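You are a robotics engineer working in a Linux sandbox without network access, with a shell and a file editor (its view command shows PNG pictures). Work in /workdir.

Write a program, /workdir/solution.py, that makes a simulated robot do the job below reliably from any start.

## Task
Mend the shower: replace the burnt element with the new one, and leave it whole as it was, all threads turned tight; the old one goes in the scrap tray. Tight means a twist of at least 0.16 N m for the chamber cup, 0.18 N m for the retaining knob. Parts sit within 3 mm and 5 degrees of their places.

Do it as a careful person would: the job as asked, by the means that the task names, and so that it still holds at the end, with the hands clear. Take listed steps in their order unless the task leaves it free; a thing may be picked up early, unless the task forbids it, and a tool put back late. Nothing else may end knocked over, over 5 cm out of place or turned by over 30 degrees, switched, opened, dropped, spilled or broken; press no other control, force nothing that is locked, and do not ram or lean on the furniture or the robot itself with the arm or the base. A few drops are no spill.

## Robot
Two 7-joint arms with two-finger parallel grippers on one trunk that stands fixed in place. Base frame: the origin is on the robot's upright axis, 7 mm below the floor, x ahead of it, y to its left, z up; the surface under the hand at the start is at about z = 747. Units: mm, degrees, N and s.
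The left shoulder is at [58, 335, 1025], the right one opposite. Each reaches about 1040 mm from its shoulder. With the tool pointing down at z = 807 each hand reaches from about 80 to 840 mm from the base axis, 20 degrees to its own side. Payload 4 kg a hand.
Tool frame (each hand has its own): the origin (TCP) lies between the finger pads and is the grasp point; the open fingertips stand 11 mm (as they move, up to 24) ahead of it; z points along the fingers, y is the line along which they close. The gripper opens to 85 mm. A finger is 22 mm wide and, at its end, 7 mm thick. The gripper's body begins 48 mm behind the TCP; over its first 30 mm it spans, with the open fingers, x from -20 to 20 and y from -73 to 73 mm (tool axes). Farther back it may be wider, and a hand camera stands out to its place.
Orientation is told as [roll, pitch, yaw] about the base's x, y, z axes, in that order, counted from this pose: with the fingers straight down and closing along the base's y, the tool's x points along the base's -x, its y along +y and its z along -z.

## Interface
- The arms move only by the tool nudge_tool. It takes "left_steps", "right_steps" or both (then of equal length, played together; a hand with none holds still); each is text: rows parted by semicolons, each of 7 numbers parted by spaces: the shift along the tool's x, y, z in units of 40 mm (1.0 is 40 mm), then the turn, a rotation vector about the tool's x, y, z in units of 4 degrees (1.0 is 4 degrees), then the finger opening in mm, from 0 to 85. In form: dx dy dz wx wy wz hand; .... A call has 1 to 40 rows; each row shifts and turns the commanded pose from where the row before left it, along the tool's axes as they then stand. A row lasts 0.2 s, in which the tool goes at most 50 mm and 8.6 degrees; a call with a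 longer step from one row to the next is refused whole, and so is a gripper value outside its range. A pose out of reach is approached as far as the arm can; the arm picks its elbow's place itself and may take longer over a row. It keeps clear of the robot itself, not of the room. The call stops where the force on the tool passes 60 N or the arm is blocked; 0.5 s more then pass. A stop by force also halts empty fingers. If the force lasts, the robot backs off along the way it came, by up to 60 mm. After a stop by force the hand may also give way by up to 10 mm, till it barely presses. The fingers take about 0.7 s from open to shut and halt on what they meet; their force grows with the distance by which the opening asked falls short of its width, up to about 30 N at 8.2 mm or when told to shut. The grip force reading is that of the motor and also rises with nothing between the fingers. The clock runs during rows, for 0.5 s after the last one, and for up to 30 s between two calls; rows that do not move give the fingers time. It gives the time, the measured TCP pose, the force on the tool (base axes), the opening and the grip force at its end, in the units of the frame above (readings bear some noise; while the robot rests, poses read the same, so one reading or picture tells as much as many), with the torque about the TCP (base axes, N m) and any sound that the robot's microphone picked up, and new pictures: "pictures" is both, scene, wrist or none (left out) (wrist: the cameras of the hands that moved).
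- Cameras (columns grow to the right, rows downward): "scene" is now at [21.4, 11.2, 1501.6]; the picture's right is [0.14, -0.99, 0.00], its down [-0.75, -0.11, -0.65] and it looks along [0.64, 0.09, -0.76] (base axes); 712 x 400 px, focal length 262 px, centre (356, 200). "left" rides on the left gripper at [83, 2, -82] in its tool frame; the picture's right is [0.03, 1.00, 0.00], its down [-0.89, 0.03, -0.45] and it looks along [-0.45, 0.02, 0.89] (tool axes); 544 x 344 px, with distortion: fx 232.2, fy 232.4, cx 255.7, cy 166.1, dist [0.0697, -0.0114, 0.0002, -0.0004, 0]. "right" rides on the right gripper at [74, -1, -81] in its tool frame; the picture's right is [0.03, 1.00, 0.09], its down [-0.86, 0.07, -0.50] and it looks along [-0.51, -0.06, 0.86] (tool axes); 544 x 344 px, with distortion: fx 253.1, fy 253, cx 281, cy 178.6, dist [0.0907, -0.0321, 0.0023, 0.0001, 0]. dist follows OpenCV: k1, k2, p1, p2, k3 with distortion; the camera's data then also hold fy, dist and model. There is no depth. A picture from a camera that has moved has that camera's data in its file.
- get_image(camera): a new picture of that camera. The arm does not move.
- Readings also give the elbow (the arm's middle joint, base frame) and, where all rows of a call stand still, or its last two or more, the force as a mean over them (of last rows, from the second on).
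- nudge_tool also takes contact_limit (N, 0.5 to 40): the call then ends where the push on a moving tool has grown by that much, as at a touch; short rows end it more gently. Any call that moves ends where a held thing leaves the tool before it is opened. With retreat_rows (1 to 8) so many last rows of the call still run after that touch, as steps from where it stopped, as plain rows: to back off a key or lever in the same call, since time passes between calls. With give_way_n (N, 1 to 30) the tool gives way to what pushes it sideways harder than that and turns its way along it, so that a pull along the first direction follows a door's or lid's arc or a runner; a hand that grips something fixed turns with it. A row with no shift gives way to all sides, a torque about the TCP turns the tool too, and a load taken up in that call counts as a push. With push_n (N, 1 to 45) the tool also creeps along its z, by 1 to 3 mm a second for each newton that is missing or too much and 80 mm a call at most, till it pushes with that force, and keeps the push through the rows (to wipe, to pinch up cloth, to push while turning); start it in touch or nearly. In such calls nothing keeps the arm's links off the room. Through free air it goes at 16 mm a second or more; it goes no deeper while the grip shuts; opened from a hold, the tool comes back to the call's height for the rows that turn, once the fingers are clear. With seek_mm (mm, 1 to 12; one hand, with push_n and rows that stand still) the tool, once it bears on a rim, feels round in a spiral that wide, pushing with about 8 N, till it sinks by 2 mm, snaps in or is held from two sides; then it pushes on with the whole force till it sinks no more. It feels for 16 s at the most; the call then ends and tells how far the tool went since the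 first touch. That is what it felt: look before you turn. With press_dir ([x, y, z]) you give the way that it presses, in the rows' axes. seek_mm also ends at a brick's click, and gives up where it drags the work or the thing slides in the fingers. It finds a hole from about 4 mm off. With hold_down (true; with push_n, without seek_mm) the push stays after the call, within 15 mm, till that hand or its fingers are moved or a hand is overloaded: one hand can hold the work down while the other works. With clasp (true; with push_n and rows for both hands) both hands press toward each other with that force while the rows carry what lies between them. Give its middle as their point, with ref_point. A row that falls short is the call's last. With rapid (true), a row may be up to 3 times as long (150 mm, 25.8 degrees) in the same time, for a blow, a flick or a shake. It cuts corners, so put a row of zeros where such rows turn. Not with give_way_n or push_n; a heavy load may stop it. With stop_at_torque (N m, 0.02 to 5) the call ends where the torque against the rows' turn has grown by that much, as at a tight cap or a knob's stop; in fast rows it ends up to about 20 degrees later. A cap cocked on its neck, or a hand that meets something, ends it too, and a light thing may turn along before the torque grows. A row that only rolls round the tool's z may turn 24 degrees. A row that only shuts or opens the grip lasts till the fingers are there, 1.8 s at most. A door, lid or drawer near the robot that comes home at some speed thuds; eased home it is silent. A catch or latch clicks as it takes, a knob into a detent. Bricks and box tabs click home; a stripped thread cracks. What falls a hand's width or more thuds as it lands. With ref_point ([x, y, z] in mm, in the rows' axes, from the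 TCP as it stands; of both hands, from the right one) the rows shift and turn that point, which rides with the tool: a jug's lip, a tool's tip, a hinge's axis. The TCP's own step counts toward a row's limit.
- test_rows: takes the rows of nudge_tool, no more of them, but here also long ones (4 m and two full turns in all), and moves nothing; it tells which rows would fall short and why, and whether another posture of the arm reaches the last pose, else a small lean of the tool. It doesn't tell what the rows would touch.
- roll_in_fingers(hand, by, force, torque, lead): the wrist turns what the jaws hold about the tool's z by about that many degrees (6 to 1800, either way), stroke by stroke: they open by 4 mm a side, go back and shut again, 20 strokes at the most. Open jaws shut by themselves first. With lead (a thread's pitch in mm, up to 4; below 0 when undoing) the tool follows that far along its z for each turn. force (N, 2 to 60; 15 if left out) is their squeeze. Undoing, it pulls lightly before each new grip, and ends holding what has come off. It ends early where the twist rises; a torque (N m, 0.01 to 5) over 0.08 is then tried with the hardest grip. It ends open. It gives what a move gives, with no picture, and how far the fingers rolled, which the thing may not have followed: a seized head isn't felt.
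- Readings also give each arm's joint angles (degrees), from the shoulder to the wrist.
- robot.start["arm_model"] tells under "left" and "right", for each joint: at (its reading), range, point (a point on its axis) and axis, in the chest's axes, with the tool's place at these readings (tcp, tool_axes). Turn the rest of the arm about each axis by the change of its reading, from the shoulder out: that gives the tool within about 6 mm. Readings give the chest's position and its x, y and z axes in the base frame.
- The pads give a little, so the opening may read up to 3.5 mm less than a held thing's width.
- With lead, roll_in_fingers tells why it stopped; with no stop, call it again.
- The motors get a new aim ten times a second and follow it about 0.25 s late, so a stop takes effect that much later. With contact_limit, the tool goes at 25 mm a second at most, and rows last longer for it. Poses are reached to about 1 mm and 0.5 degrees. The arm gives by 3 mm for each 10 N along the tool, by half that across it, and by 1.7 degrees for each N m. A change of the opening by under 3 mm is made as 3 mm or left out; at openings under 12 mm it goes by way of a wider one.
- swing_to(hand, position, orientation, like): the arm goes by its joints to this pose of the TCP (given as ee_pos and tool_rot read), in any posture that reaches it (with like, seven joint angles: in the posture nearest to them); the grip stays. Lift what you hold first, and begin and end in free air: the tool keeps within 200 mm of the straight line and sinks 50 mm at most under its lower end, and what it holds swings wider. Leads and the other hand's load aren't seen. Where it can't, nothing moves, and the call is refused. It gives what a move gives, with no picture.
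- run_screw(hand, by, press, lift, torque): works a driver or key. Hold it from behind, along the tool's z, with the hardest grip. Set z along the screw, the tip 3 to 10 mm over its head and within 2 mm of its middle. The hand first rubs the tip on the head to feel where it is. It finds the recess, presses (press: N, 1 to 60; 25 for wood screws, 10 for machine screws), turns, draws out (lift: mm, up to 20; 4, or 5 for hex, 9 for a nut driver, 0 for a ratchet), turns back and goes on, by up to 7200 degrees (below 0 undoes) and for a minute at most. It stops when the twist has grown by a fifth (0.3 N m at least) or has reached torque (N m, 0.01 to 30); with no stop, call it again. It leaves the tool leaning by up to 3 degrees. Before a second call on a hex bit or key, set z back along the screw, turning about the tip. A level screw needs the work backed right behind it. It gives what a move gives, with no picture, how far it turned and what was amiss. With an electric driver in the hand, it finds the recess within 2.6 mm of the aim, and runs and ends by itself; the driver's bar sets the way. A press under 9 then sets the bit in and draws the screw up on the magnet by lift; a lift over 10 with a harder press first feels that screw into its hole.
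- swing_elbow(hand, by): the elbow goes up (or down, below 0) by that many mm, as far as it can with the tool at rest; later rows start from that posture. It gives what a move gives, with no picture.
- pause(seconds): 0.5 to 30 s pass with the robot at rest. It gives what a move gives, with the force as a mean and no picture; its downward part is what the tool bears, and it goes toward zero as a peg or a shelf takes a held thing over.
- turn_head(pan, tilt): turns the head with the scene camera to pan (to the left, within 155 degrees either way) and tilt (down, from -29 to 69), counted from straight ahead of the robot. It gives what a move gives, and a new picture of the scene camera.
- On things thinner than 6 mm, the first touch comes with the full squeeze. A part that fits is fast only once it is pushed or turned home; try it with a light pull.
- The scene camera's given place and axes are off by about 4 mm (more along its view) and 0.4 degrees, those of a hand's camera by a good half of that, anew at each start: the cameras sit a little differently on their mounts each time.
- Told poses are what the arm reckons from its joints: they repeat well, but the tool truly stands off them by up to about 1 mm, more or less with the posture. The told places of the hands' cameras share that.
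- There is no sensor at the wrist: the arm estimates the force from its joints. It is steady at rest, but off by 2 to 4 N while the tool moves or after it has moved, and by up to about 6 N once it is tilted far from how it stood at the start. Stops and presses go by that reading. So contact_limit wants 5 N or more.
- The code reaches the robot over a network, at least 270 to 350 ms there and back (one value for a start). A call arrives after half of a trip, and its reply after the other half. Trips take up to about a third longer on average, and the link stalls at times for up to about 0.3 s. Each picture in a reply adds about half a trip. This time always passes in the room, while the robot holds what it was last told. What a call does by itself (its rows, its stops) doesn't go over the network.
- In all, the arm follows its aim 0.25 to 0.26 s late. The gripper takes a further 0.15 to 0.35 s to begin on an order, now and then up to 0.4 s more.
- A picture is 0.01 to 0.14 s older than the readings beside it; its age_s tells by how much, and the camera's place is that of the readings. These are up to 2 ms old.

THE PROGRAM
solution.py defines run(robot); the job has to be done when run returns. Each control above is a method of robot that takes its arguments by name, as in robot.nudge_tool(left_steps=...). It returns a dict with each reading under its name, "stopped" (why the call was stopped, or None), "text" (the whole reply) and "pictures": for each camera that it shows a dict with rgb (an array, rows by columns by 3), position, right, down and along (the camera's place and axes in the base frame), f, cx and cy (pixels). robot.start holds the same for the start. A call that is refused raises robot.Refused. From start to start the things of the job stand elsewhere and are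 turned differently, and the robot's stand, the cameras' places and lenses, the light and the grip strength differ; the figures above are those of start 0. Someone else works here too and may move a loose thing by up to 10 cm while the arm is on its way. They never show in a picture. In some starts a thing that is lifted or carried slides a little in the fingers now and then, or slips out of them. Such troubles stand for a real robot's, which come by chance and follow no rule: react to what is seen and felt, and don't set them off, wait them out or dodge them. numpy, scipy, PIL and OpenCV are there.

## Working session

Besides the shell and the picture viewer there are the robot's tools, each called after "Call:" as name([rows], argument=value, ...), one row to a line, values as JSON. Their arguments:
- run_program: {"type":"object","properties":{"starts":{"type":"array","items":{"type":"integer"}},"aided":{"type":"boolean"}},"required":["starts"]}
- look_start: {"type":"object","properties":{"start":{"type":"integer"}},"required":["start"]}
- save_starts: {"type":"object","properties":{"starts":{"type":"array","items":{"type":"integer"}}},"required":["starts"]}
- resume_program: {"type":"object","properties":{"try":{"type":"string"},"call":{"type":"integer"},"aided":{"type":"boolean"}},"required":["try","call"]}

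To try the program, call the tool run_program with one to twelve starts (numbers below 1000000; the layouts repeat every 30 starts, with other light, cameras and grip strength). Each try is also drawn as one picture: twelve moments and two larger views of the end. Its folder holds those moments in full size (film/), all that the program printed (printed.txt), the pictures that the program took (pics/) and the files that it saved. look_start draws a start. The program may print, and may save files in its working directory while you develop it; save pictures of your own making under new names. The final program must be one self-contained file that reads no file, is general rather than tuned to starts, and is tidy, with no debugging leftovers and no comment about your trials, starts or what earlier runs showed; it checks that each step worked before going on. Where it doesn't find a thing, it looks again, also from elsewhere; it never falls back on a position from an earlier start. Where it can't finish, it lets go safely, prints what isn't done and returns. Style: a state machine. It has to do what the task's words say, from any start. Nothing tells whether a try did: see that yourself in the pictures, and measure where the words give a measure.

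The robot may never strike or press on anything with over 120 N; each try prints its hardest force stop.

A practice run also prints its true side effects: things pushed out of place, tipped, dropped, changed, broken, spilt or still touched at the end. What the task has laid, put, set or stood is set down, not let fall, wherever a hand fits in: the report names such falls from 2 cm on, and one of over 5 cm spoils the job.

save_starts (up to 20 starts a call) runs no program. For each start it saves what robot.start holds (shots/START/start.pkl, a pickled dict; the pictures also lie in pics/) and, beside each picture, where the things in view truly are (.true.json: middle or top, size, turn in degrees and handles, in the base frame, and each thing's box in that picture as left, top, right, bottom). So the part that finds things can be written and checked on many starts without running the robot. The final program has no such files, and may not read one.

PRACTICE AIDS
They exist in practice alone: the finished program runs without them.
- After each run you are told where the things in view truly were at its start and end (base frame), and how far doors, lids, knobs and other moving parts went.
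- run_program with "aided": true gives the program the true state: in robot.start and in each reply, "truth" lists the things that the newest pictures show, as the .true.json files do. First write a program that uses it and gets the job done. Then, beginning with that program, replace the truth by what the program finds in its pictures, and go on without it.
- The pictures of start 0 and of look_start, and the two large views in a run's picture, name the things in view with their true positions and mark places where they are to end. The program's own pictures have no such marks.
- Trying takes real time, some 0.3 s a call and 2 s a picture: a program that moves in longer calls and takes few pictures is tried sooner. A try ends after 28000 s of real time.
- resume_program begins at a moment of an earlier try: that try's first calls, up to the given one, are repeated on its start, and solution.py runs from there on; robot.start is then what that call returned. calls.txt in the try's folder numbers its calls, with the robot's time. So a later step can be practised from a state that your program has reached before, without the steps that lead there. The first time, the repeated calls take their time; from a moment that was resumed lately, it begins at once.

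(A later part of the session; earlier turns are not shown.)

```bash
cd /workdir && cat src/30_vision.py dev/kin.py dev/off.py
```

```text
# ---------------------------------------------------------------- seeing

def fingertip(opening):
    """How far the fingertips stand ahead of the TCP at this opening."""
    return float(np.interp(opening, [0, 20, 40, 60, 85], [24, 23.8, 22, 18.3, 11]))


class View:
    """A picture with its camera. fix is the measured error of the camera's mount."""

    def __init__(self, picture, fix=None, tool=None, opening=85.0, white=(1, 1, 1)):
        self.rgb = cv2.GaussianBlur(picture["rgb"].astype(np.float32), (0, 0), 0.7)
        self.rgb /= np.array(white, np.float32)
        axes = np.array([picture["right"], picture["down"], picture["along"]], float).T
        self.told = Pose(picture["position"], Rotation.from_matrix(axes).as_matrix())
        self.camera = self.told @ fix if fix else self.told
        self.focal = np.array([picture["f"], picture.get("fy", picture["f"])], float)
        self.centre = np.array([picture["cx"], picture["cy"]], float)
        self.dist = np.array(picture.get("dist", np.zeros(5)), float)
        self.size = np.array(self.rgb.shape[1::-1])
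        self.tool, self.opening = tool, opening

    def project(self, points, camera=None):
        local = (camera or self.camera).into(points)
        x, y = np.moveaxis(local[..., :2] / np.maximum(local[..., 2:], 1.0), -1, 0)
        k1, k2, p1, p2, k3 = self.dist
        r2 = np.minimum(x * x + y * y, 3.0)
        gain = 1 + r2 * (k1 + r2 * (k2 + r2 * k3))
        bent = np.stack([x * gain + 2 * p1 * x * y + p2 * (r2 + 2 * x * x),
                         y * gain + 2 * p2 * x * y + p1 * (r2 + 2 * y * y)], -1)
        return bent * self.focal + self.centre

    def rays(self, pixels):
        flat = ((np.asarray(pixels, float) - self.centre) / self.focal).reshape(-1, 1, 2)
        flat = cv2.undistortPoints(flat, np.eye(3), self.dist).reshape(-1, 2)
        return unit(np.c_[flat, np.ones(len(flat))]) @ self.camera.R.T

    def on_plane(self, pixels, point, normal=Z):
        rays = self.rays(pixels)
        along = ((point - self.camera.p) @ normal) / (rays @ normal)
        return self.camera.p + rays * along[:, None]

    def colours(self, pixels):
        flat = np.clip(pixels, -1e4, 1e4).astype(np.float32)
        grid = flat.reshape(len(flat), -1, 2)
        found = cv2.remap(self.rgb, grid, None, cv2.INTER_LINEAR, borderMode=cv2.BORDER_REPLICATE)
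        return found.reshape(*flat.shape[:-1], 3)

    def sees(self, points):
        """Which points lie in the picture and not behind the hand's own fingers."""
        pixels = self.project(points)
        seen = np.all((pixels > 3) & (pixels < self.size - 4), -1)
        if self.tool is not None:
            eye = self.tool.into(self.camera.p)
            rays = self.tool.into(points) - eye
            tip, gap = fingertip(self.opening), self.opening / 2
            for side in (13.0, 0.0, -13.0):
                share = (side - eye[0]) / np.minimum(rays[..., 0], -1e-6)
                y = np.abs(eye[1] + share * rays[..., 1])
                back = tip + 2 - eye[2] - share * rays[..., 2]
                finger = (back > 0) & (y > gap - 2) & (y < gap + 16 + 1.5 * np.maximum(back - 25, 0))
                seen &= ~((share < 1.05) & (finger | (back > 66)))
        return seen


Outline = namedtuple("Outline", "points pixels normals")


def outline(view, shape, pose, spacing=3.0):
    """Where the part's paints meet each other or the background, as the view shows them."""
    eye = pose.into(view.camera.p)
    step = spacing * length(eye - Z * shape.height / 2) / view.focal[0]
    points, tangents = [], []
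    for ring in shape.rings:
        round_ = np.linspace(0, 2 * np.pi, max(8, int(2 * np.pi * ring.radius / step)), endpoint=False)
        circle = np.c_[np.cos(round_), np.sin(round_), 0 * round_]
        for z in (ring.low, ring.high):
            points.append(circle * ring.radius + Z * z)
            tangents.append(np.cross(Z, circle))
        if length(eye[:2]) > ring.radius:
            count = max(1, int((ring.high - ring.low) / step))
            heights = ring.low + (np.arange(count) + 0.5) * (ring.high - ring.low) / count
            for side in (-1, 1):
                flank = bearing(eye) + side * np.degrees(np.arccos(ring.radius / length(eye[:2])))
                points.append(heading(flank) * ring.radius + heights[:, None] * Z)
                tangents.append(np.tile(Z, (count, 1)))
    points, tangents = np.vstack(points), np.vstack(tangents)
    pixels = view.project(pose.out(points))
    normals = unit(view.project(pose.out(points + 0.1 * tangents)) - pixels)[:, ::-1] * [1, -1]
    paints = np.array([ring.paint for ring in shape.rings] + ["none"])
    one, other = (paints[shape.cast(eye, view.rays(pixels + side * normals) @ pose.R)[0]]
                  for side in (-0.4, 0.4))
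    in_front = shape.cast(eye, unit(points - eye))[1] > np.linalg.norm(points - eye, axis=1) - 1.0
    keep = (one != other) & (one != "bowl") & (other != "bowl") & in_front & view.sees(pose.out(points))
    return Outline(points[keep], pixels[keep], normals[keep])


def edge_marks(view, shape, pose, reach):
    """The outline, moved onto the picture's strongest edges within reach (pixels)."""
    line = outline(view, shape, pose)
    if not len(line.points):
        return line
    offsets = np.arange(-reach - 1, reach + 1.01, 0.5)
    profile = np.sqrt(view.colours(line.pixels[:, None] + offsets[:, None] * line.normals[:, None]))
    slope = np.linalg.norm(profile[:, 2:] - profile[:, :-2], axis=2)
    peak = (slope[:, 1:-1] >= slope[:, :-2]) & (slope[:, 1:-1] > slope[:, 2:])
    merit = peak * slope[:, 1:-1] * np.exp(-0.5 * (offsets[2:-2] / reach) ** 2)
    rows, best = np.arange(len(merit)), merit.argmax(1)
    before, top, after = (slope[rows, best + k] for k in range(3))
    shift = offsets[2:-2][best] + 0.25 * (after - before) / np.maximum(2 * top - before - after, 1e-6)
    keep = merit[rows, best] > 0.25
    return Outline(line.points[keep], (line.pixels + shift[:, None] * line.normals)[keep],
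                   line.normals[keep])


def dark_dots(view):
    """Pixels of small dark spots on a bright ground."""
    grey = view.rgb.mean(2)
    ground = cv2.morphologyEx(grey, cv2.MORPH_CLOSE, cv2.getStructuringElement(cv2.MORPH_ELLIPSE, (9, 9)))
    depth = (ground - grey) / np.maximum(ground, 1)
    count, labels, stats, _ = cv2.connectedComponentsWithStats((depth > 0.1).astype(np.uint8))
    rows, columns = np.indices(grey.shape)
    mass, x, y = (np.bincount(labels.ravel(), ((depth - 0.1) * k).ravel(), count)
                  for k in (1, columns, rows))
    keep = (stats[:, 2:4].max(1) <= 10) & (mass > 0.1)
    return np.c_[x[keep], y[keep]] / mass[keep, None]


def hole_marks(view, shape, pose):
    """The spray holes in the picture, each matched to the nearest circle of holes."""
    dots = dark_dots(view)
    if not len(dots):
        return Outline(np.zeros((0, 3)), dots, dots)
    spots = level(pose.into(view.on_plane(dots, pose.out(Z * shape.sieve), pose.axis)))
    misses = np.abs(np.linalg.norm(spots, axis=1)[:, None] - SIEVE_RADII * shape.scale)
    points = unit(spots) * SIEVE_RADII[misses.argmin(1), None] * shape.scale + Z * shape.sieve
    along = view.project(pose.out(points + np.cross(Z, unit(spots)))) - view.project(pose.out(points))
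    keep = (misses.min(1) < 3.0) & view.sees(pose.out(points))
    return Outline(points[keep], dots[keep], (unit(along)[:, ::-1] * [1, -1])[keep])


Fit = namedtuple("Fit", "pose scale fix support holes")


def fit(views, shape, pose, shift, tilt, size=0.0, mount=(0.0, 0.0), reaches=(6, 4, 2, 2)):
    """Move the shape from the given pose until it matches the pictures.

    shift (along the pose's axes), tilt, size and mount (the camera's place and turn) tell how
    far each may plausibly be off. support is the share of the outline that ends on an edge.
    """
    slack = np.r_[np.ones(3) * shift, np.ones(2) * tilt, size, np.repeat(mount, 3)]
    free = slack > 0

    def unpack(values):
        x = np.zeros(len(slack))
        x[free] = values * slack[free]
        middle = pose.out(Z * shape.height / 2)
        moved = pose.turned(turn(pose.R @ [x[3], x[4], 0]), middle).shifted(pose.R @ x[:3])
        return moved.shifted(-moved.axis * shape.height * x[5]), 1 + x[5], Pose(x[6:9], turn(x[9:]))

    def misses(values):
        moved, scale, fix = unpack(values)
        return [((view.project(moved.out(line.points * scale), camera @ fix) - line.pixels)
                 * line.normals).sum(1) for view, camera, line, _ in marks]

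    def cost(values):
        miss = np.concatenate([m / noise for m, (*_, noise) in zip(misses(values), marks)])
        return np.r_[np.sign(miss) * np.sqrt(np.log1p(miss ** 2)), values]

    cameras = [view.camera for view in views]
    values = np.zeros(free.sum())
    for reach in reaches:
        moved, scale, fix = unpack(values)
        sized, marks = shape.scaled(scale), []
        for view, camera in zip(views, cameras):
            view.camera = camera @ fix
            lines = [(edge_marks(view, sized, moved, reach), max(0.7, reach / 3))]
            if shape.sieve and reach <= 2:
                lines.append((hole_marks(view, sized, moved), 0.25))
            marks += [(view, camera, line._replace(points=line.points / scale), noise)
                      for line, noise in lines]
        values = least_squares(cost, values, diff_step=None, max_nfev=12).x
    moved, scale, fix = unpack(values)
    final = [(np.abs(m), noise < 0.5) for m, (*_, noise) in zip(misses(values), marks)]
    expected = sum(len(outline(view, shape.scaled(scale), moved).points) for view in views)
    for view, camera in zip(views, cameras):
        view.camera = camera
    return Fit(moved, scale, fix,
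               sum((m < 1.0).sum() for m, is_hole in final if not is_hole) / max(expected, 20),
               sum((m < 0.6).sum() for m, is_hole in final if is_hole) / len(views))



class Kin:
    def __init__(self, model, chest, axes):
        self.at = np.array(model['at'], float)
        self.range = np.array(model['range'], float)
        A = np.array(axes, float).T
        self.point = np.array(model['point']) @ A.T + chest
        self.axis = np.array(model['axis']) @ A.T
        self.axis /= np.linalg.norm(self.axis, axis=1)[:, None]
        self.tcp = A @ model['tcp'] + chest
        self.tool = A @ np.array(model['tool_axes']).T
        self.shoulder = np.array([*self.point[0][:2], self.point[1][2]])
    def fk(self, q):
        R, t = np.eye(3), np.zeros(3)
        turns = Rot.from_rotvec(self.axis * np.radians(q - self.at)[:, None]).as_matrix()
        points, axes = [], []
        for point, axis, turn in zip(self.point, self.axis, turns):
            points.append(R @ point + t); axes.append(R @ axis)
            t = t + R @ (point - turn @ point); R = R @ turn
        return R @ self.tcp + t, R @ self.tool, np.array(points), np.array(axes)
    def solve(self, p, R, q):
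        q = np.array(q, float); free = [0, 1, 3, 4, 5, 6]
        for _ in range(40):
            p1, R1, points, axes = self.fk(q)
            err = np.r_[(p - p1) / 300, Rot.from_matrix(R @ R1.T).as_rotvec()]
            if np.abs(err).max() < 1e-3:
                return (q + 180) % 360 - 180
            J = np.c_[np.cross(axes, p1 - points) / 300, axes].T[:, free]
            dq = np.degrees(np.linalg.solve(J.T @ J + 1e-3 * np.eye(6), J.T @ err))
            q[free] += dq * min(1, 35 / np.abs(dq).max())
            q[3] = max(q[3], 3)
        return None
    def posture(self, p, R):
        best = None
        for j7 in (-90, 90):
            q = self.solve(np.array(p, float), R, [0, 45, 0, 70, 0, 65, j7])
            if q is None: continue
            if abs(q[4]) > 125:
                q = self.solve(np.array(p, float), R, q * [1, 1, 1, 1, 1, -1, 1] + [0, 0, 0, 0, 180, 0, 180])
            return q
        return best
import pickle, glob, time, sys, os
os.chdir('/workdir')
for f in sorted(glob.glob('src/[0-9]*.py')):
    exec(compile(open(f).read(), f, 'exec'))
np.set_printoptions(precision=2, suppress=True, linewidth=200)
def tool_of(st, h):
    return Pose(st[h + '_ee_pos'], Rotation.from_euler('xyz', st[h + '_tool_rot'], degrees=True).as_matrix() @ TOOL_DOWN)
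def load(f, fix=None, white=(1, 1, 1)):
    P = pickle.load(open(f, 'rb')); st = P['state']
    T = {t['name']: t for t in (P['truth'] or [])}
    if 'dist' not in P: v = View(P); v.T = T; return v
    h = min(('left', 'right'), key=lambda h: length(P['position'] - st[h + '_ee_pos']))
    v = View(P, fix, tool_of(st, h), st[h + '_gripper_width'], white); v.T = T
    return v
def draw(view, shape, pose, k=3, pad=25):
    L = outline(view, shape, pose)
    im = cv2.resize(np.clip(view.rgb, 0, 255).astype(np.uint8)[..., ::-1], None, fx=k, fy=k, interpolation=cv2.INTER_CUBIC)
    for u in L.pixels: cv2.circle(im, tuple(((u + .5) * k - .5).round().astype(int)), 1, (0, 0, 255), -1)
    if len(L.pixels) == 0: return im
    lo = np.maximum((L.pixels.min(0) - pad) * k, 0).astype(int); hi = ((L.pixels.max(0) + pad) * k).astype(int)
    return im[lo[1]:hi[1], lo[0]:hi[0]]
def sheet(ims, cols, out='pics/m.png', size=None):
    if size: ims = [cv2.resize(i, None, fx=size / max(i.shape[:2]), fy=size / max(i.shape[:2]), interpolation=cv2.INTER_AREA) for i in ims]
    H = max(i.shape[0] for i in ims); W = max(i.shape[1] for i in ims)
    M = np.zeros(((len(ims) + cols - 1) // cols * H, cols * W, 3), np.uint8)
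    for i, im in enumerate(ims): M[i // cols * H:i // cols * H + im.shape[0], i % cols * W:i % cols * W + im.shape[1]] = im
    cv2.imwrite(out, M)
```

```bash
cd /workdir && cat dev/lib0.py dev/e12.py dev/mont.py; cat /tmp/cal.py
```

```text
import pickle
import numpy as np
import cv2
from scipy.spatial.transform import Rotation as Rot

VERBOSE = True
DOWN = np.diag([-1.0, 1.0, -1.0])
_log = open('log.txt', 'w')
say = print
def print(*a):
    say(*a, file=_log, flush=True)
np.set_printoptions(precision=2, suppress=True, linewidth=160)

def rot(axis, deg):
    a = np.asarray(axis, float)
    return Rot.from_rotvec(a / np.linalg.norm(a) * np.radians(deg)).as_matrix()
X, Y, Z = np.eye(3)
def rpy(r, p, y):
    return Rot.from_euler('xyz', [r, p, y], degrees=True).as_matrix() @ DOWN
def to_rpy(R):
    return Rot.from_matrix(R @ DOWN).as_euler('xyz', degrees=True)

class Bot:
    def __init__(s, robot):
        s.r = robot
        s.last = dict(robot.start)
        s.grip = {h: (85.0 if s.last[h + '_finger_force'] < 2 and s.last[h+'_gripper_width']>83 else (0.0 if s.last[h + '_finger_force'] > 8 else s.last[h+'_gripper_width'])) for h in ('left', 'right')}
        s.n = 0
    def take(s, res, tag='', h=None):
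        s.last.update(res)
        if h:
            if VERBOSE: print(f"[{res.get('time_s')}] {tag} {h} p={res[h+'_ee_pos']} r={res[h+'_tool_rot']} F={res[h+'_ft_force']} T={res[h+'_ft_torque']} w={res[h+'_gripper_width']} g={res[h+'_finger_force']} j={res[h+'_joint angles']} stop={res['stopped']}")
            extra = [l for l in res['text'].split('\n') if not l.startswith(('left_', 'right_', 'time_s', 'chest', 'head')) and 'joints allow' not in l]
            if extra: print('      ', extra)
        return res
    def pose(s, h):
        return np.array(s.last[h + '_ee_pos'], float), rpy(*s.last[h + '_tool_rot'])
    def rows(s, h, way, step=40, turn=8, grip=None):
        p, R = s.pose(h)
        g = s.grip[h] if grip is None else grip
        out = []
        for q, Q in way:
            q = p if q is None else np.asarray(q, float)
            Q = R if Q is None else Q
            rv = Rot.from_matrix(R.T @ Q).as_rotvec(degrees=True)
            n = max(1, int(np.ceil(max(np.linalg.norm(q - p) / step, np.linalg.norm(rv) / turn))))
            d = (q - p) / n
            dR = Rot.from_rotvec(rv / n, degrees=True).as_matrix()
            for i in range(n):
                out.append([*(R.T @ d / 40), *(rv / n / 4), g])
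                R = R @ dR
            p = q
        return out
    def text(s, rows):
        return '; '.join(' '.join(f'{v:.5f}' for v in r) for r in rows)
    def play(s, h, rows, tag='', **kw):
        for i in range(0, len(rows), 40):
            res = s.take(s.r.nudge_tool(**{h + '_steps': s.text(rows[i:i + 40])}, **kw), tag, h)
            if res['stopped']: break
        s.grip[h] = rows[-1][6]
        return res
    def move(s, h, p=None, R=None, step=40, turn=8, grip=None, **kw):
        return s.play(h, s.rows(h, [(p, R)], step, turn, grip), f'move {None if p is None else np.array(p,float)}', **kw)
    def hand(s, h, g, n=1):
        return s.play(h, [[0, 0, 0, 0, 0, 0, g]] * n, f'hand {g}')
    def pic(s, cam, name):
        res = s.r.get_image(camera=cam)
        P = res['pictures'][cam]
        P = dict(P); P['state'] = {k: v for k, v in s.last.items() if k not in ('pictures', 'text', 'truth')}; P['truth'] = res.get('truth')
        pickle.dump(P, open(f'{name}.pkl', 'wb'))
        if 'truth' in res: s.last['truth'] = res['truth']
        return P
    def mount(s, h):
        P = s.r.start['pictures'].get(h) if s.r.start.get('pictures') else None
        st = s.r.start
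        if P is None:
            P = s.r.get_image(camera=h)['pictures'][h]; st = s.last
        p, R = np.array(st[h + '_ee_pos']), rpy(*st[h + '_tool_rot'])
        return R.T @ (P['position'] - p), R.T @ np.array([P['right'], P['down'], P['along']]).T
    def truth(s, cam='scene', names=None):
        res = s.r.get_image(camera=cam)
        T = {t['name']: t for t in res.get('truth', [])}
        for n, t in T.items():
            if names is None or any(k in n for k in names): print('   TRUTH', {k: v for k, v in t.items() if k != 'box'})
        return T
    def look(s, h, target, R, dist, name, up=0.2):
        if not hasattr(s, 'mt'): s.mt = {}
        if h not in s.mt: s.mt[h] = s.mount(h)
        c, C = s.mt[h]
        d = C[:, 2] - up * C[:, 1]; d /= np.linalg.norm(d)
        s.move(h, np.array(target) - R @ (c + d * dist), R)
        return s.pic(h, name)
    def kin(s, h):
        d = pickle.load(open('/workdir/shots/0/start.pkl', 'rb')) if 'arm_model' not in s.r.start else s.r.start
        return Kin(d['arm_model'][h], d['chest position'], d['chest axes'])
    def nat(s, h, p, roll=0, lean=0):
        az = np.degrees(np.arctan2(p[1] - (330 if h == 'left' else -330), p[0] - 60))
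        return rot(Z, az) @ rot(Y, -lean) @ rpy(0, 0, 180 + roll)
    def swing(s, h, p, R):
        q = s.kin(h).posture(p, R)
        return s.take(s.r.swing_to(hand=h, position=[float(v) for v in p], orientation=[float(v) for v in to_rpy(R)], like=[float(v) for v in q]), 'swing', h)
    def spin(s, h, deg, dz=0, per=20, **kw):
        n = int(np.ceil(abs(deg) / per))
        return s.play(h, [[0, 0, dz / n / 40, 0, 0, deg / n / 4, s.grip[h]]] * n, f'spin {deg}', **kw)
    def probe(s, h, name, n, d, g=0):
        out = []
        for i in range(n):
            r = s.play(h, [[0, 0, 0, 0, 0, d / 4, g]] + [[0]*6+[g]]*3, 'tw')
            out.append(f"{r[h+'_tool_rot'][2]:.1f}:{r[h+'_ft_torque'][2]:.2f}" + (' ' + str(r['heard']) if 'heard' in r else ''))
        say(name, ' '.join(out))

def run(robot):
    b = Bot(robot)
    T = {t['name']: t for t in robot.start['truth']}
    k = T['retaining knob']; x, y, _ = k['centre']; top = k['foot_top_z'][1]
    def park(o):
        p = [420, 420 if o == 'left' else -420, 1030]
        b.swing(o, p, b.nat(o, p))
    def lean(h, p):
        r = np.hypot(p[0] - 60, p[1] - (330 if h == 'left' else -330))
        for a in range(0, 60):
            if np.hypot(r - 309.5 * np.sin(np.radians(a)), p[2] + 309.5 * np.cos(np.radians(a)) - 1025) < 715: return a
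    park('left'); park('right')
    b.take(robot.turn_head(pan=0, tilt=52))
    b.pic('scene', 's0')
    for h in ('left', 'right'):
        p = np.array([x, y, top + 95]); b.move(h, p, b.nat(h, p, 0, max(lean(h, p), 18))); b.pic(h, h + '0')
        p = np.array([x, y, top + 48]); b.move(h, p, b.nat(h, p, 0, lean(h, p))); b.pic(h, h + '1')
        b.spin(h, 120); b.pic(h, h + '2')
        b.spin(h, -240); b.pic(h, h + '3')
        R = b.nat(h, p, 0, lean(h, p))
        q = np.array([x, y, top]) - 24 * R[:, 2]
        b.move(h, q + [0, 0, 15], R, grip=0); b.hand(h, 0); b.pic(h, h + '4')
        r = b.move(h, q - [0, 0, 15], R, step=2, contact_limit=6)
        p, R = b.pose(h)
        say(h, 'touch', round(p[2] - top, 1), 'lean', round(np.degrees(np.arccos(-R[2, 2]))), end='; ')
        b.move(h, p + [0, 0, 30], grip=0)
        p = [420, 420 if h == 'left' else -420, 1030]
        b.move(h, p, b.nat(h, p), grip=85)
    h = 'right'
    p = np.array([x - 60, y - 190, 960]); b.move(h, p, b.nat(h, p, 0, 15)); b.pic(h, 'e0')
    e = np.array(T['new element']['centre'])
    p = e + [0, 0, 110]; b.move(h, p, b.nat(h, p, 0, 8)); b.pic(h, 'e1')
    p = e + [0, 0, 95]; b.move(h, p, b.nat(h, p, -110, 0)); b.pic(h, 'e2')
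import sys,pickle,cv2,numpy as np
# usage: mont.py out cols scale files...
out,cols,sc=sys.argv[1],int(sys.argv[2]),float(sys.argv[3])
ims=[]
for f in sys.argv[4:]:
    crop=None
    if '@' in f: f,c=f.split('@'); crop=[int(x) for x in c.split(',')]
    im=pickle.load(open(f,'rb'))['rgb'][...,::-1] if f.endswith('pkl') else cv2.imread(f)
    if crop: im=im[crop[1]:crop[3],crop[0]:crop[2]]
    im=cv2.resize(np.ascontiguousarray(im),None,fx=sc,fy=sc,interpolation=cv2.INTER_CUBIC if sc>=1 else cv2.INTER_AREA)
    cv2.putText(im,'/'.join(f.split('/')[-2:]),(5,14),0,0.45,(0,255,255),1)
    ims.append(im)
H=max(i.shape[0] for i in ims);W=max(i.shape[1] for i in ims)
rows=(len(ims)+cols-1)//cols
M=np.zeros((rows*H,cols*W,3),np.uint8)
for i,im in enumerate(ims): M[i//cols*H:i//cols*H+im.shape[0],i%cols*W:i%cols*W+im.shape[1]]=im
cv2.imwrite(out,M)
exec(open('/workdir/dev/off.py').read())
ims=[]; out={}
for d in sorted(glob.glob('runs/015_*')):
    for h in ('left','right'):
        vs=[load(f'{d}/{h}{i}.pkl') for i in range(4)]
        k=vs[0].T['retaining knob']; top=k['foot_top_z'][1]
        t0=time.time()
        p=Pose([k['centre'][0]+4,k['centre'][1]-4,top-SHOWER.height+5])
        f0=fit(vs[:1],SHOWER,p,(10,10,10),0,size=.04,reaches=(14,8,4,2))
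        S=SHOWER.scaled(f0.scale)
        f=fit(vs,S,f0.pose,(5,5,8),0.15,size=.04,mount=(2.5,.3),reaches=(10,5,3,2,2))
        s=f.scale*f0.scale
        tp=f.pose.out(Z*SHOWER.height*s)
        print(d[-2:],h[0],'err',tp-[*k['centre'][:2],top],'D %.1f'%(s*124),vs[0].T['spray plate']['size'][0],'fix',f.fix.p,turn_vector(f.fix.R),'tilt %.2f sup %.2f holes %d t %.1f'%(angle_between(f.pose.axis,Z),f.support,f.holes,time.time()-t0))
        out[d[-2:],h]=(f.fix.p,f.fix.R,s)
        if len(ims)<4: vs[2].camera=vs[2].told@f.fix; ims.append(draw(vs[2],SHOWER.scaled(s),f.pose,k=2))
sheet(ims,4); pickle.dump(out,open('/tmp/fix.pkl','wb'))
```

```bash
cd /workdir && ls /tmp/fix.pkl && cp /tmp/fix.pkl dev/fix.pkl && cp /tmp/cal.py dev/cal.py && python3 dev/mont.py pics/m.png 3 1 runs/015_start*/e0.pkl && python3 dev/mont.py pics/m2.png 3 1 runs/015_start*/e1.pkl && python3 dev/mont.py pics/m3.png 2 1 runs/015_start3[134679]/s0.pkl; cat shots/0/pics/*scene*.true.json 2>/dev/null | head -c 5000; ls shots/0 shots/0/pics
```

```text
/tmp/fix.pkl
{"time_s": 0.0, "things": [{"name": "spray plate", "centre": [660.0, 42.0, 859.0], "size": [128.0, 128.0, 41.0], "yaw": -94.0, "tilt": 0, "foot_top_z": [839.0, 880.0], "box": [355, 169, 392, 198]}, {"name": "new element", "centre": [614.0, -224.0, 772.0], "size": [30.0, 30.0, 47.0], "yaw": -106.0, "tilt": 86, "foot_top_z": [752.0, 792.0], "box": [439, 208, 453, 222]}, {"name": "retaining knob", "centre": [660.0, 42.0, 894.0], "size": [33.0, 33.0, 29.0], "yaw": -94.0, "tilt": 0, "foot_top_z": [880.0, 909.0], "box": [369, 167, 379, 179]}, {"name": "scrap tray", "top": [782.0, 273.0, 762.0], "size": [120.0, 87.0], "yaw": 49.0}, {"name": "clamped shower body", "centre": [682.0, 40.0, 798.0], "size": [154.0, 187.0, 80.0], "yaw": -94.0, "tilt": 0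, "foot_top_z": [758.0, 838.0], "box": [348, 166, 397, 217]}]}shots/0:
pics
start.pkl

shots/0/pics:
000_left.json
000_left.png
000_left.true.json
000_right.json
000_right.png
000_right.true.json
000_scene.json
000_scene.png
000_scene.true.json
```

View /workdir/pics/m.png

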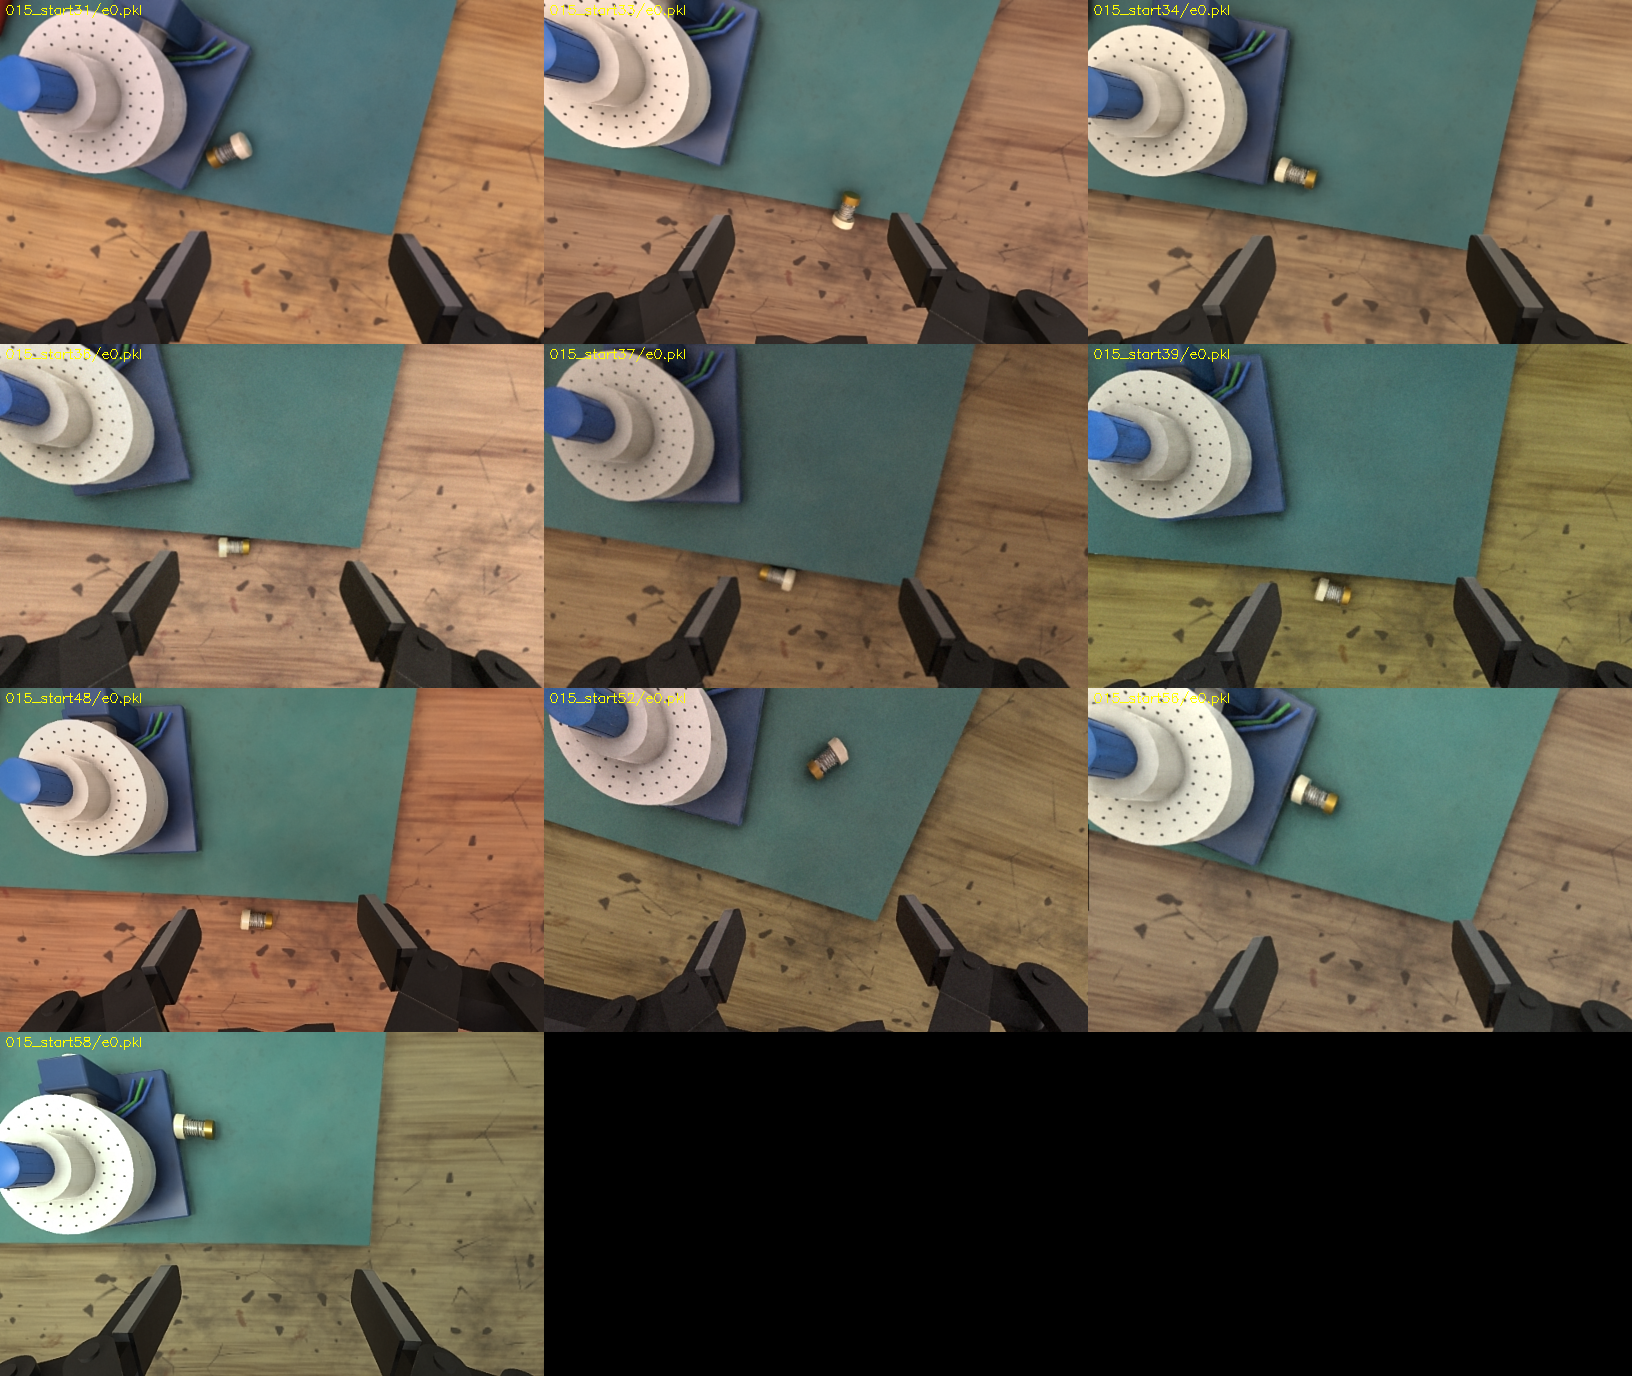

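View /workdir/pics/m2.png

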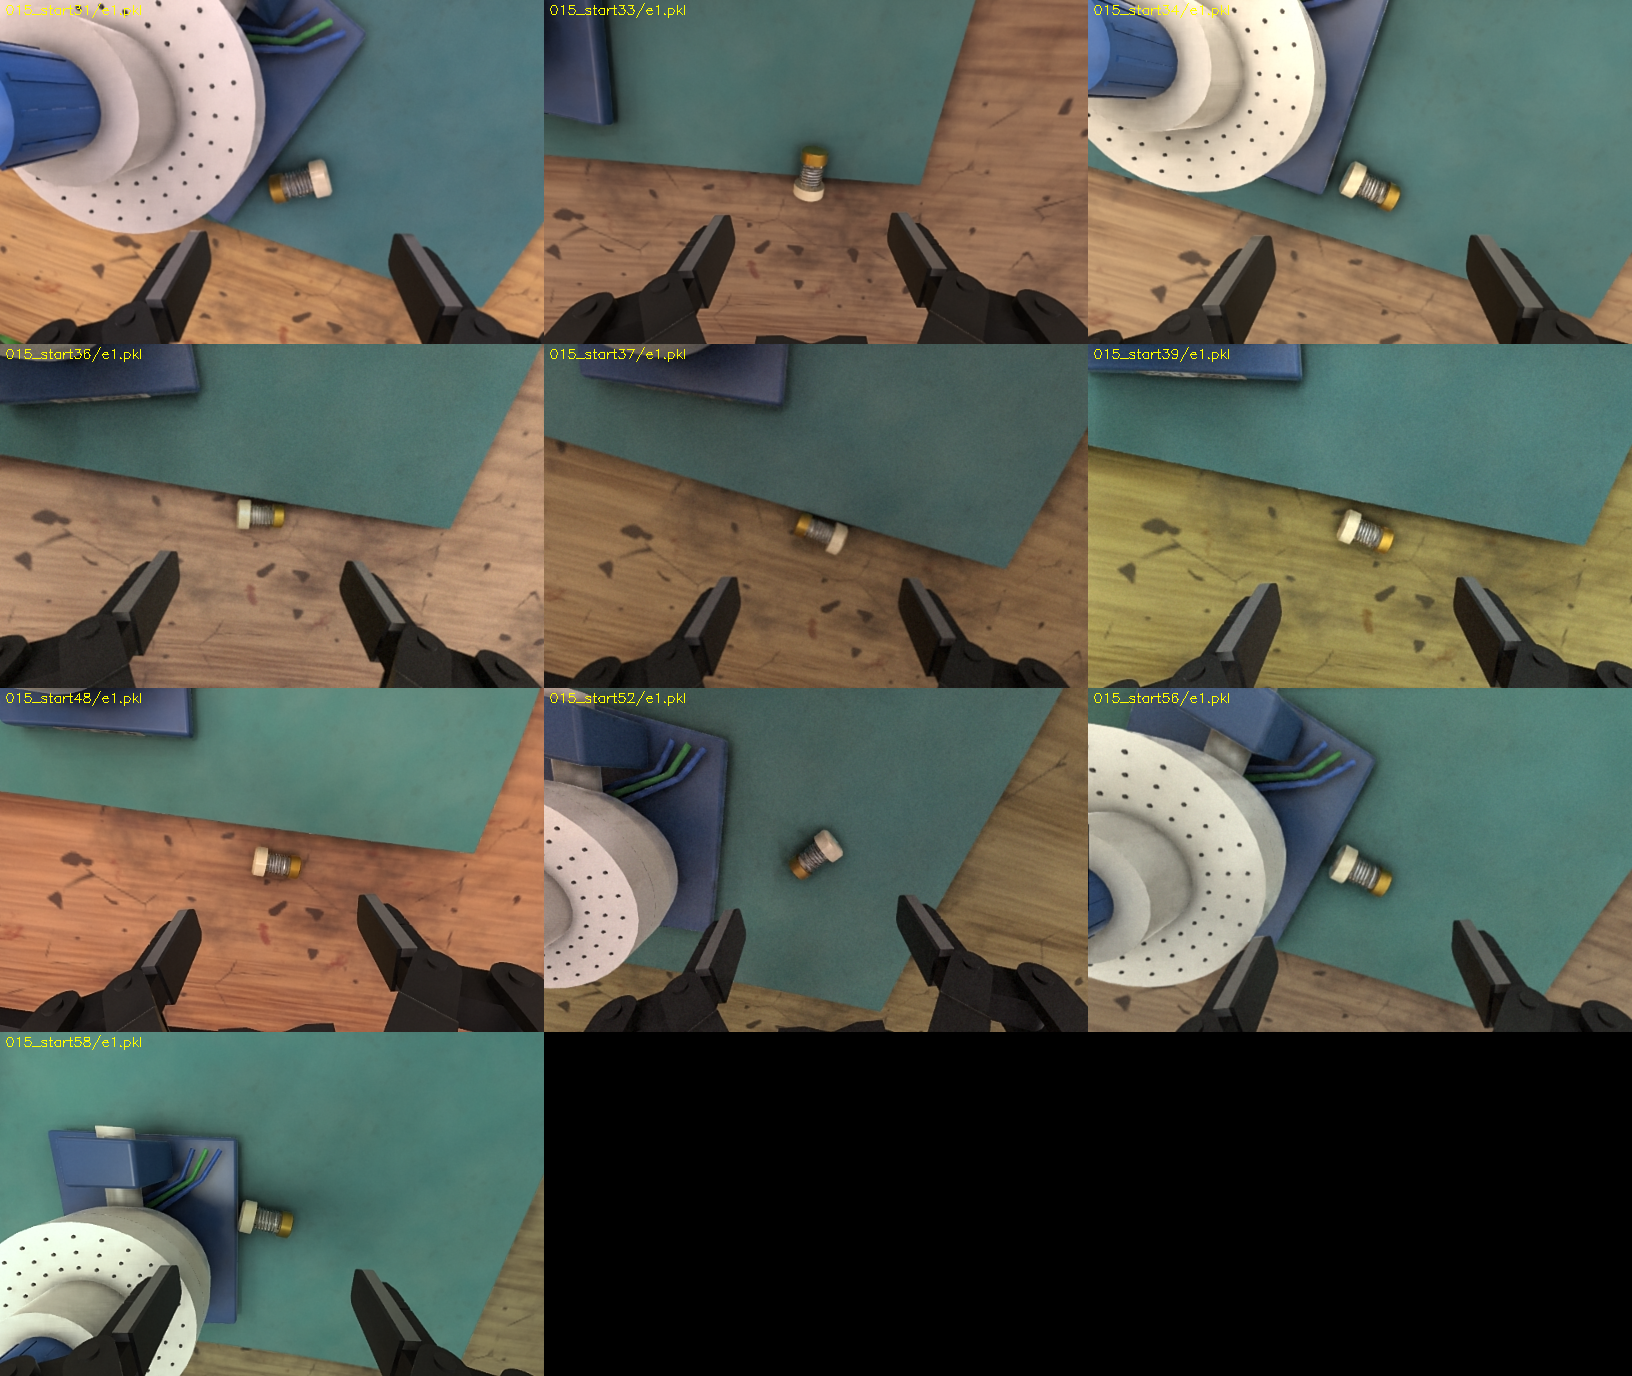

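View /workdir/pics/m3.png

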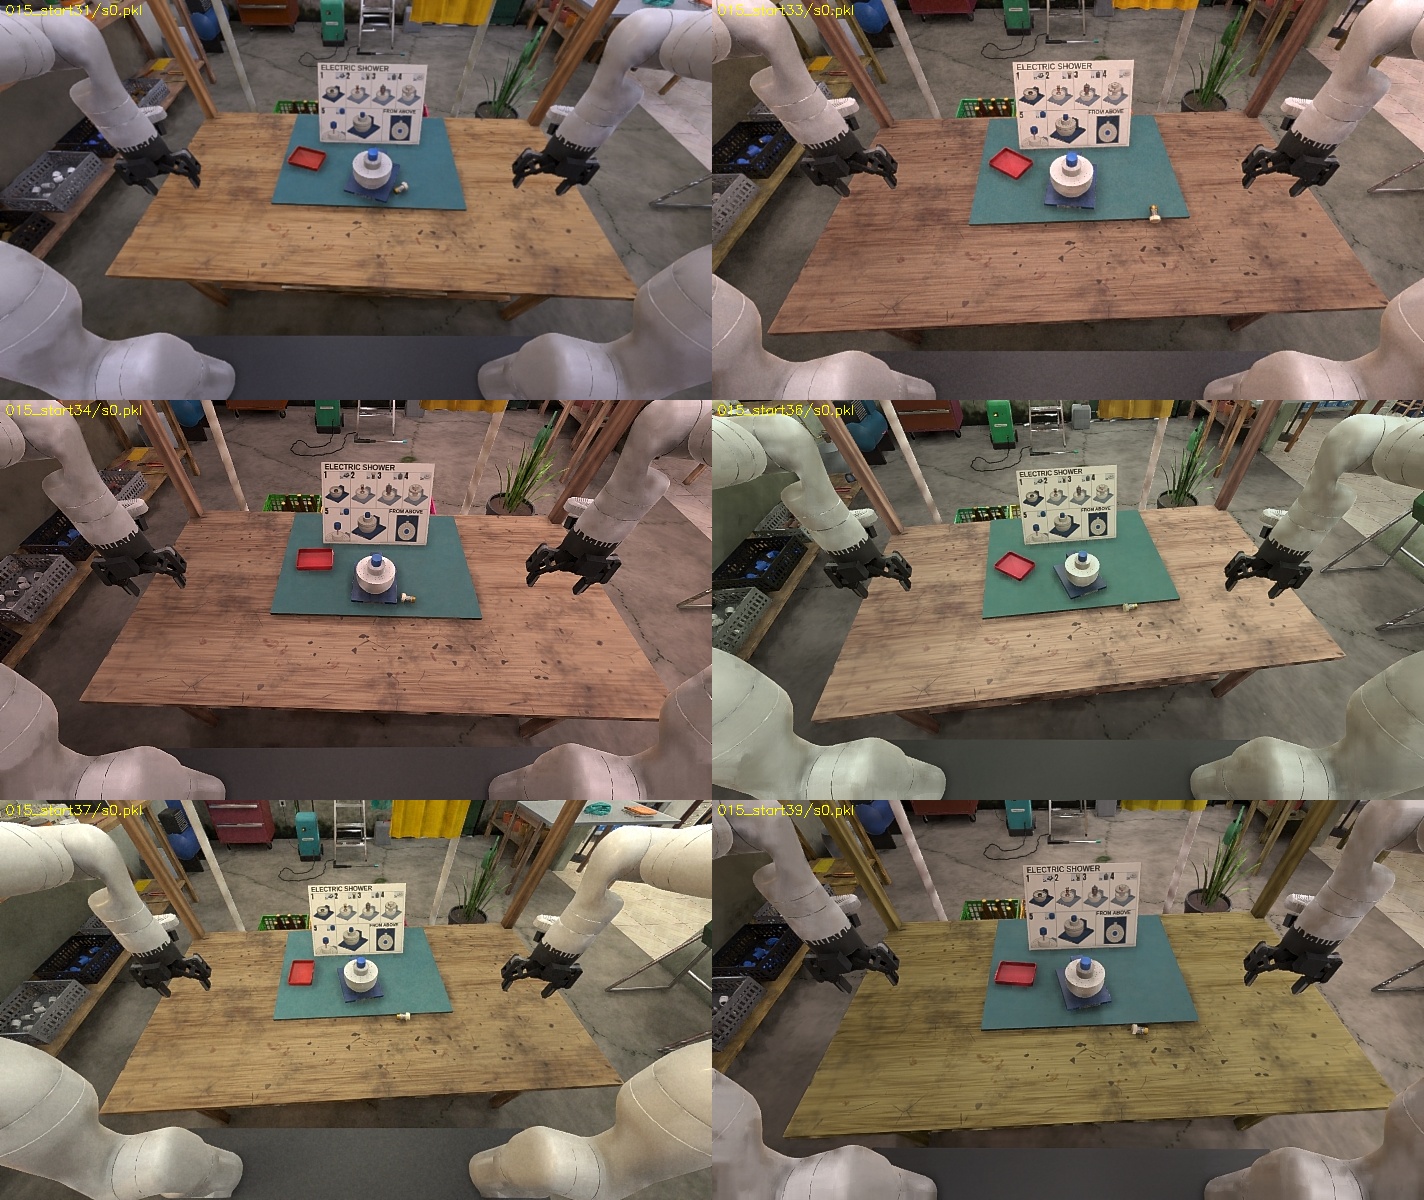

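```bash
cd /workdir && ls runs/009_start4 runs/010_start4 runs/006_start0 runs/01[1-4]_start4 && python3 dev/mont.py pics/m.png 3 1 runs/009_start4/*.pkl && python3 dev/mont.py pics/m2.png 3 1 runs/010_start4/*.pkl runs/006_start0/*.pkl
```

```text
runs/006_start0:
calls.txt
film
film.png
pics
printed.txt
solution.py
u0.pkl
u1.pkl
u2.pkl
u3.pkl
u4.pkl
u5.pkl

runs/009_start4:
b0.pkl
c0.pkl
c1.pkl
c2.pkl
c_down.pkl
calls.txt
film
film.png
k_down.pkl
k_up.pkl
log.txt
p0.pkl
p1.pkl
p2.pkl
p_down.pkl
pics
printed.txt
solution.py

runs/010_start4:
b1.pkl
b2.pkl
b3.pkl
b4.pkl
calls.txt
film
film.png
log.txt
pics
printed.txt
solution.py

runs/011_start4:
calls.txt
film
film.png
log.txt
pics
printed.txt
solution.py
u.pkl

runs/012_start4:
calls.txt
film
film.png
log.txt
pics
printed.txt
solution.py

runs/013_start4:
calls.txt
film
film.png
log.txt
pics
printed.txt
solution.py

runs/014_start4:
calls.txt
film
film.png
log.txt
pics
printed.txt
solution.py
```

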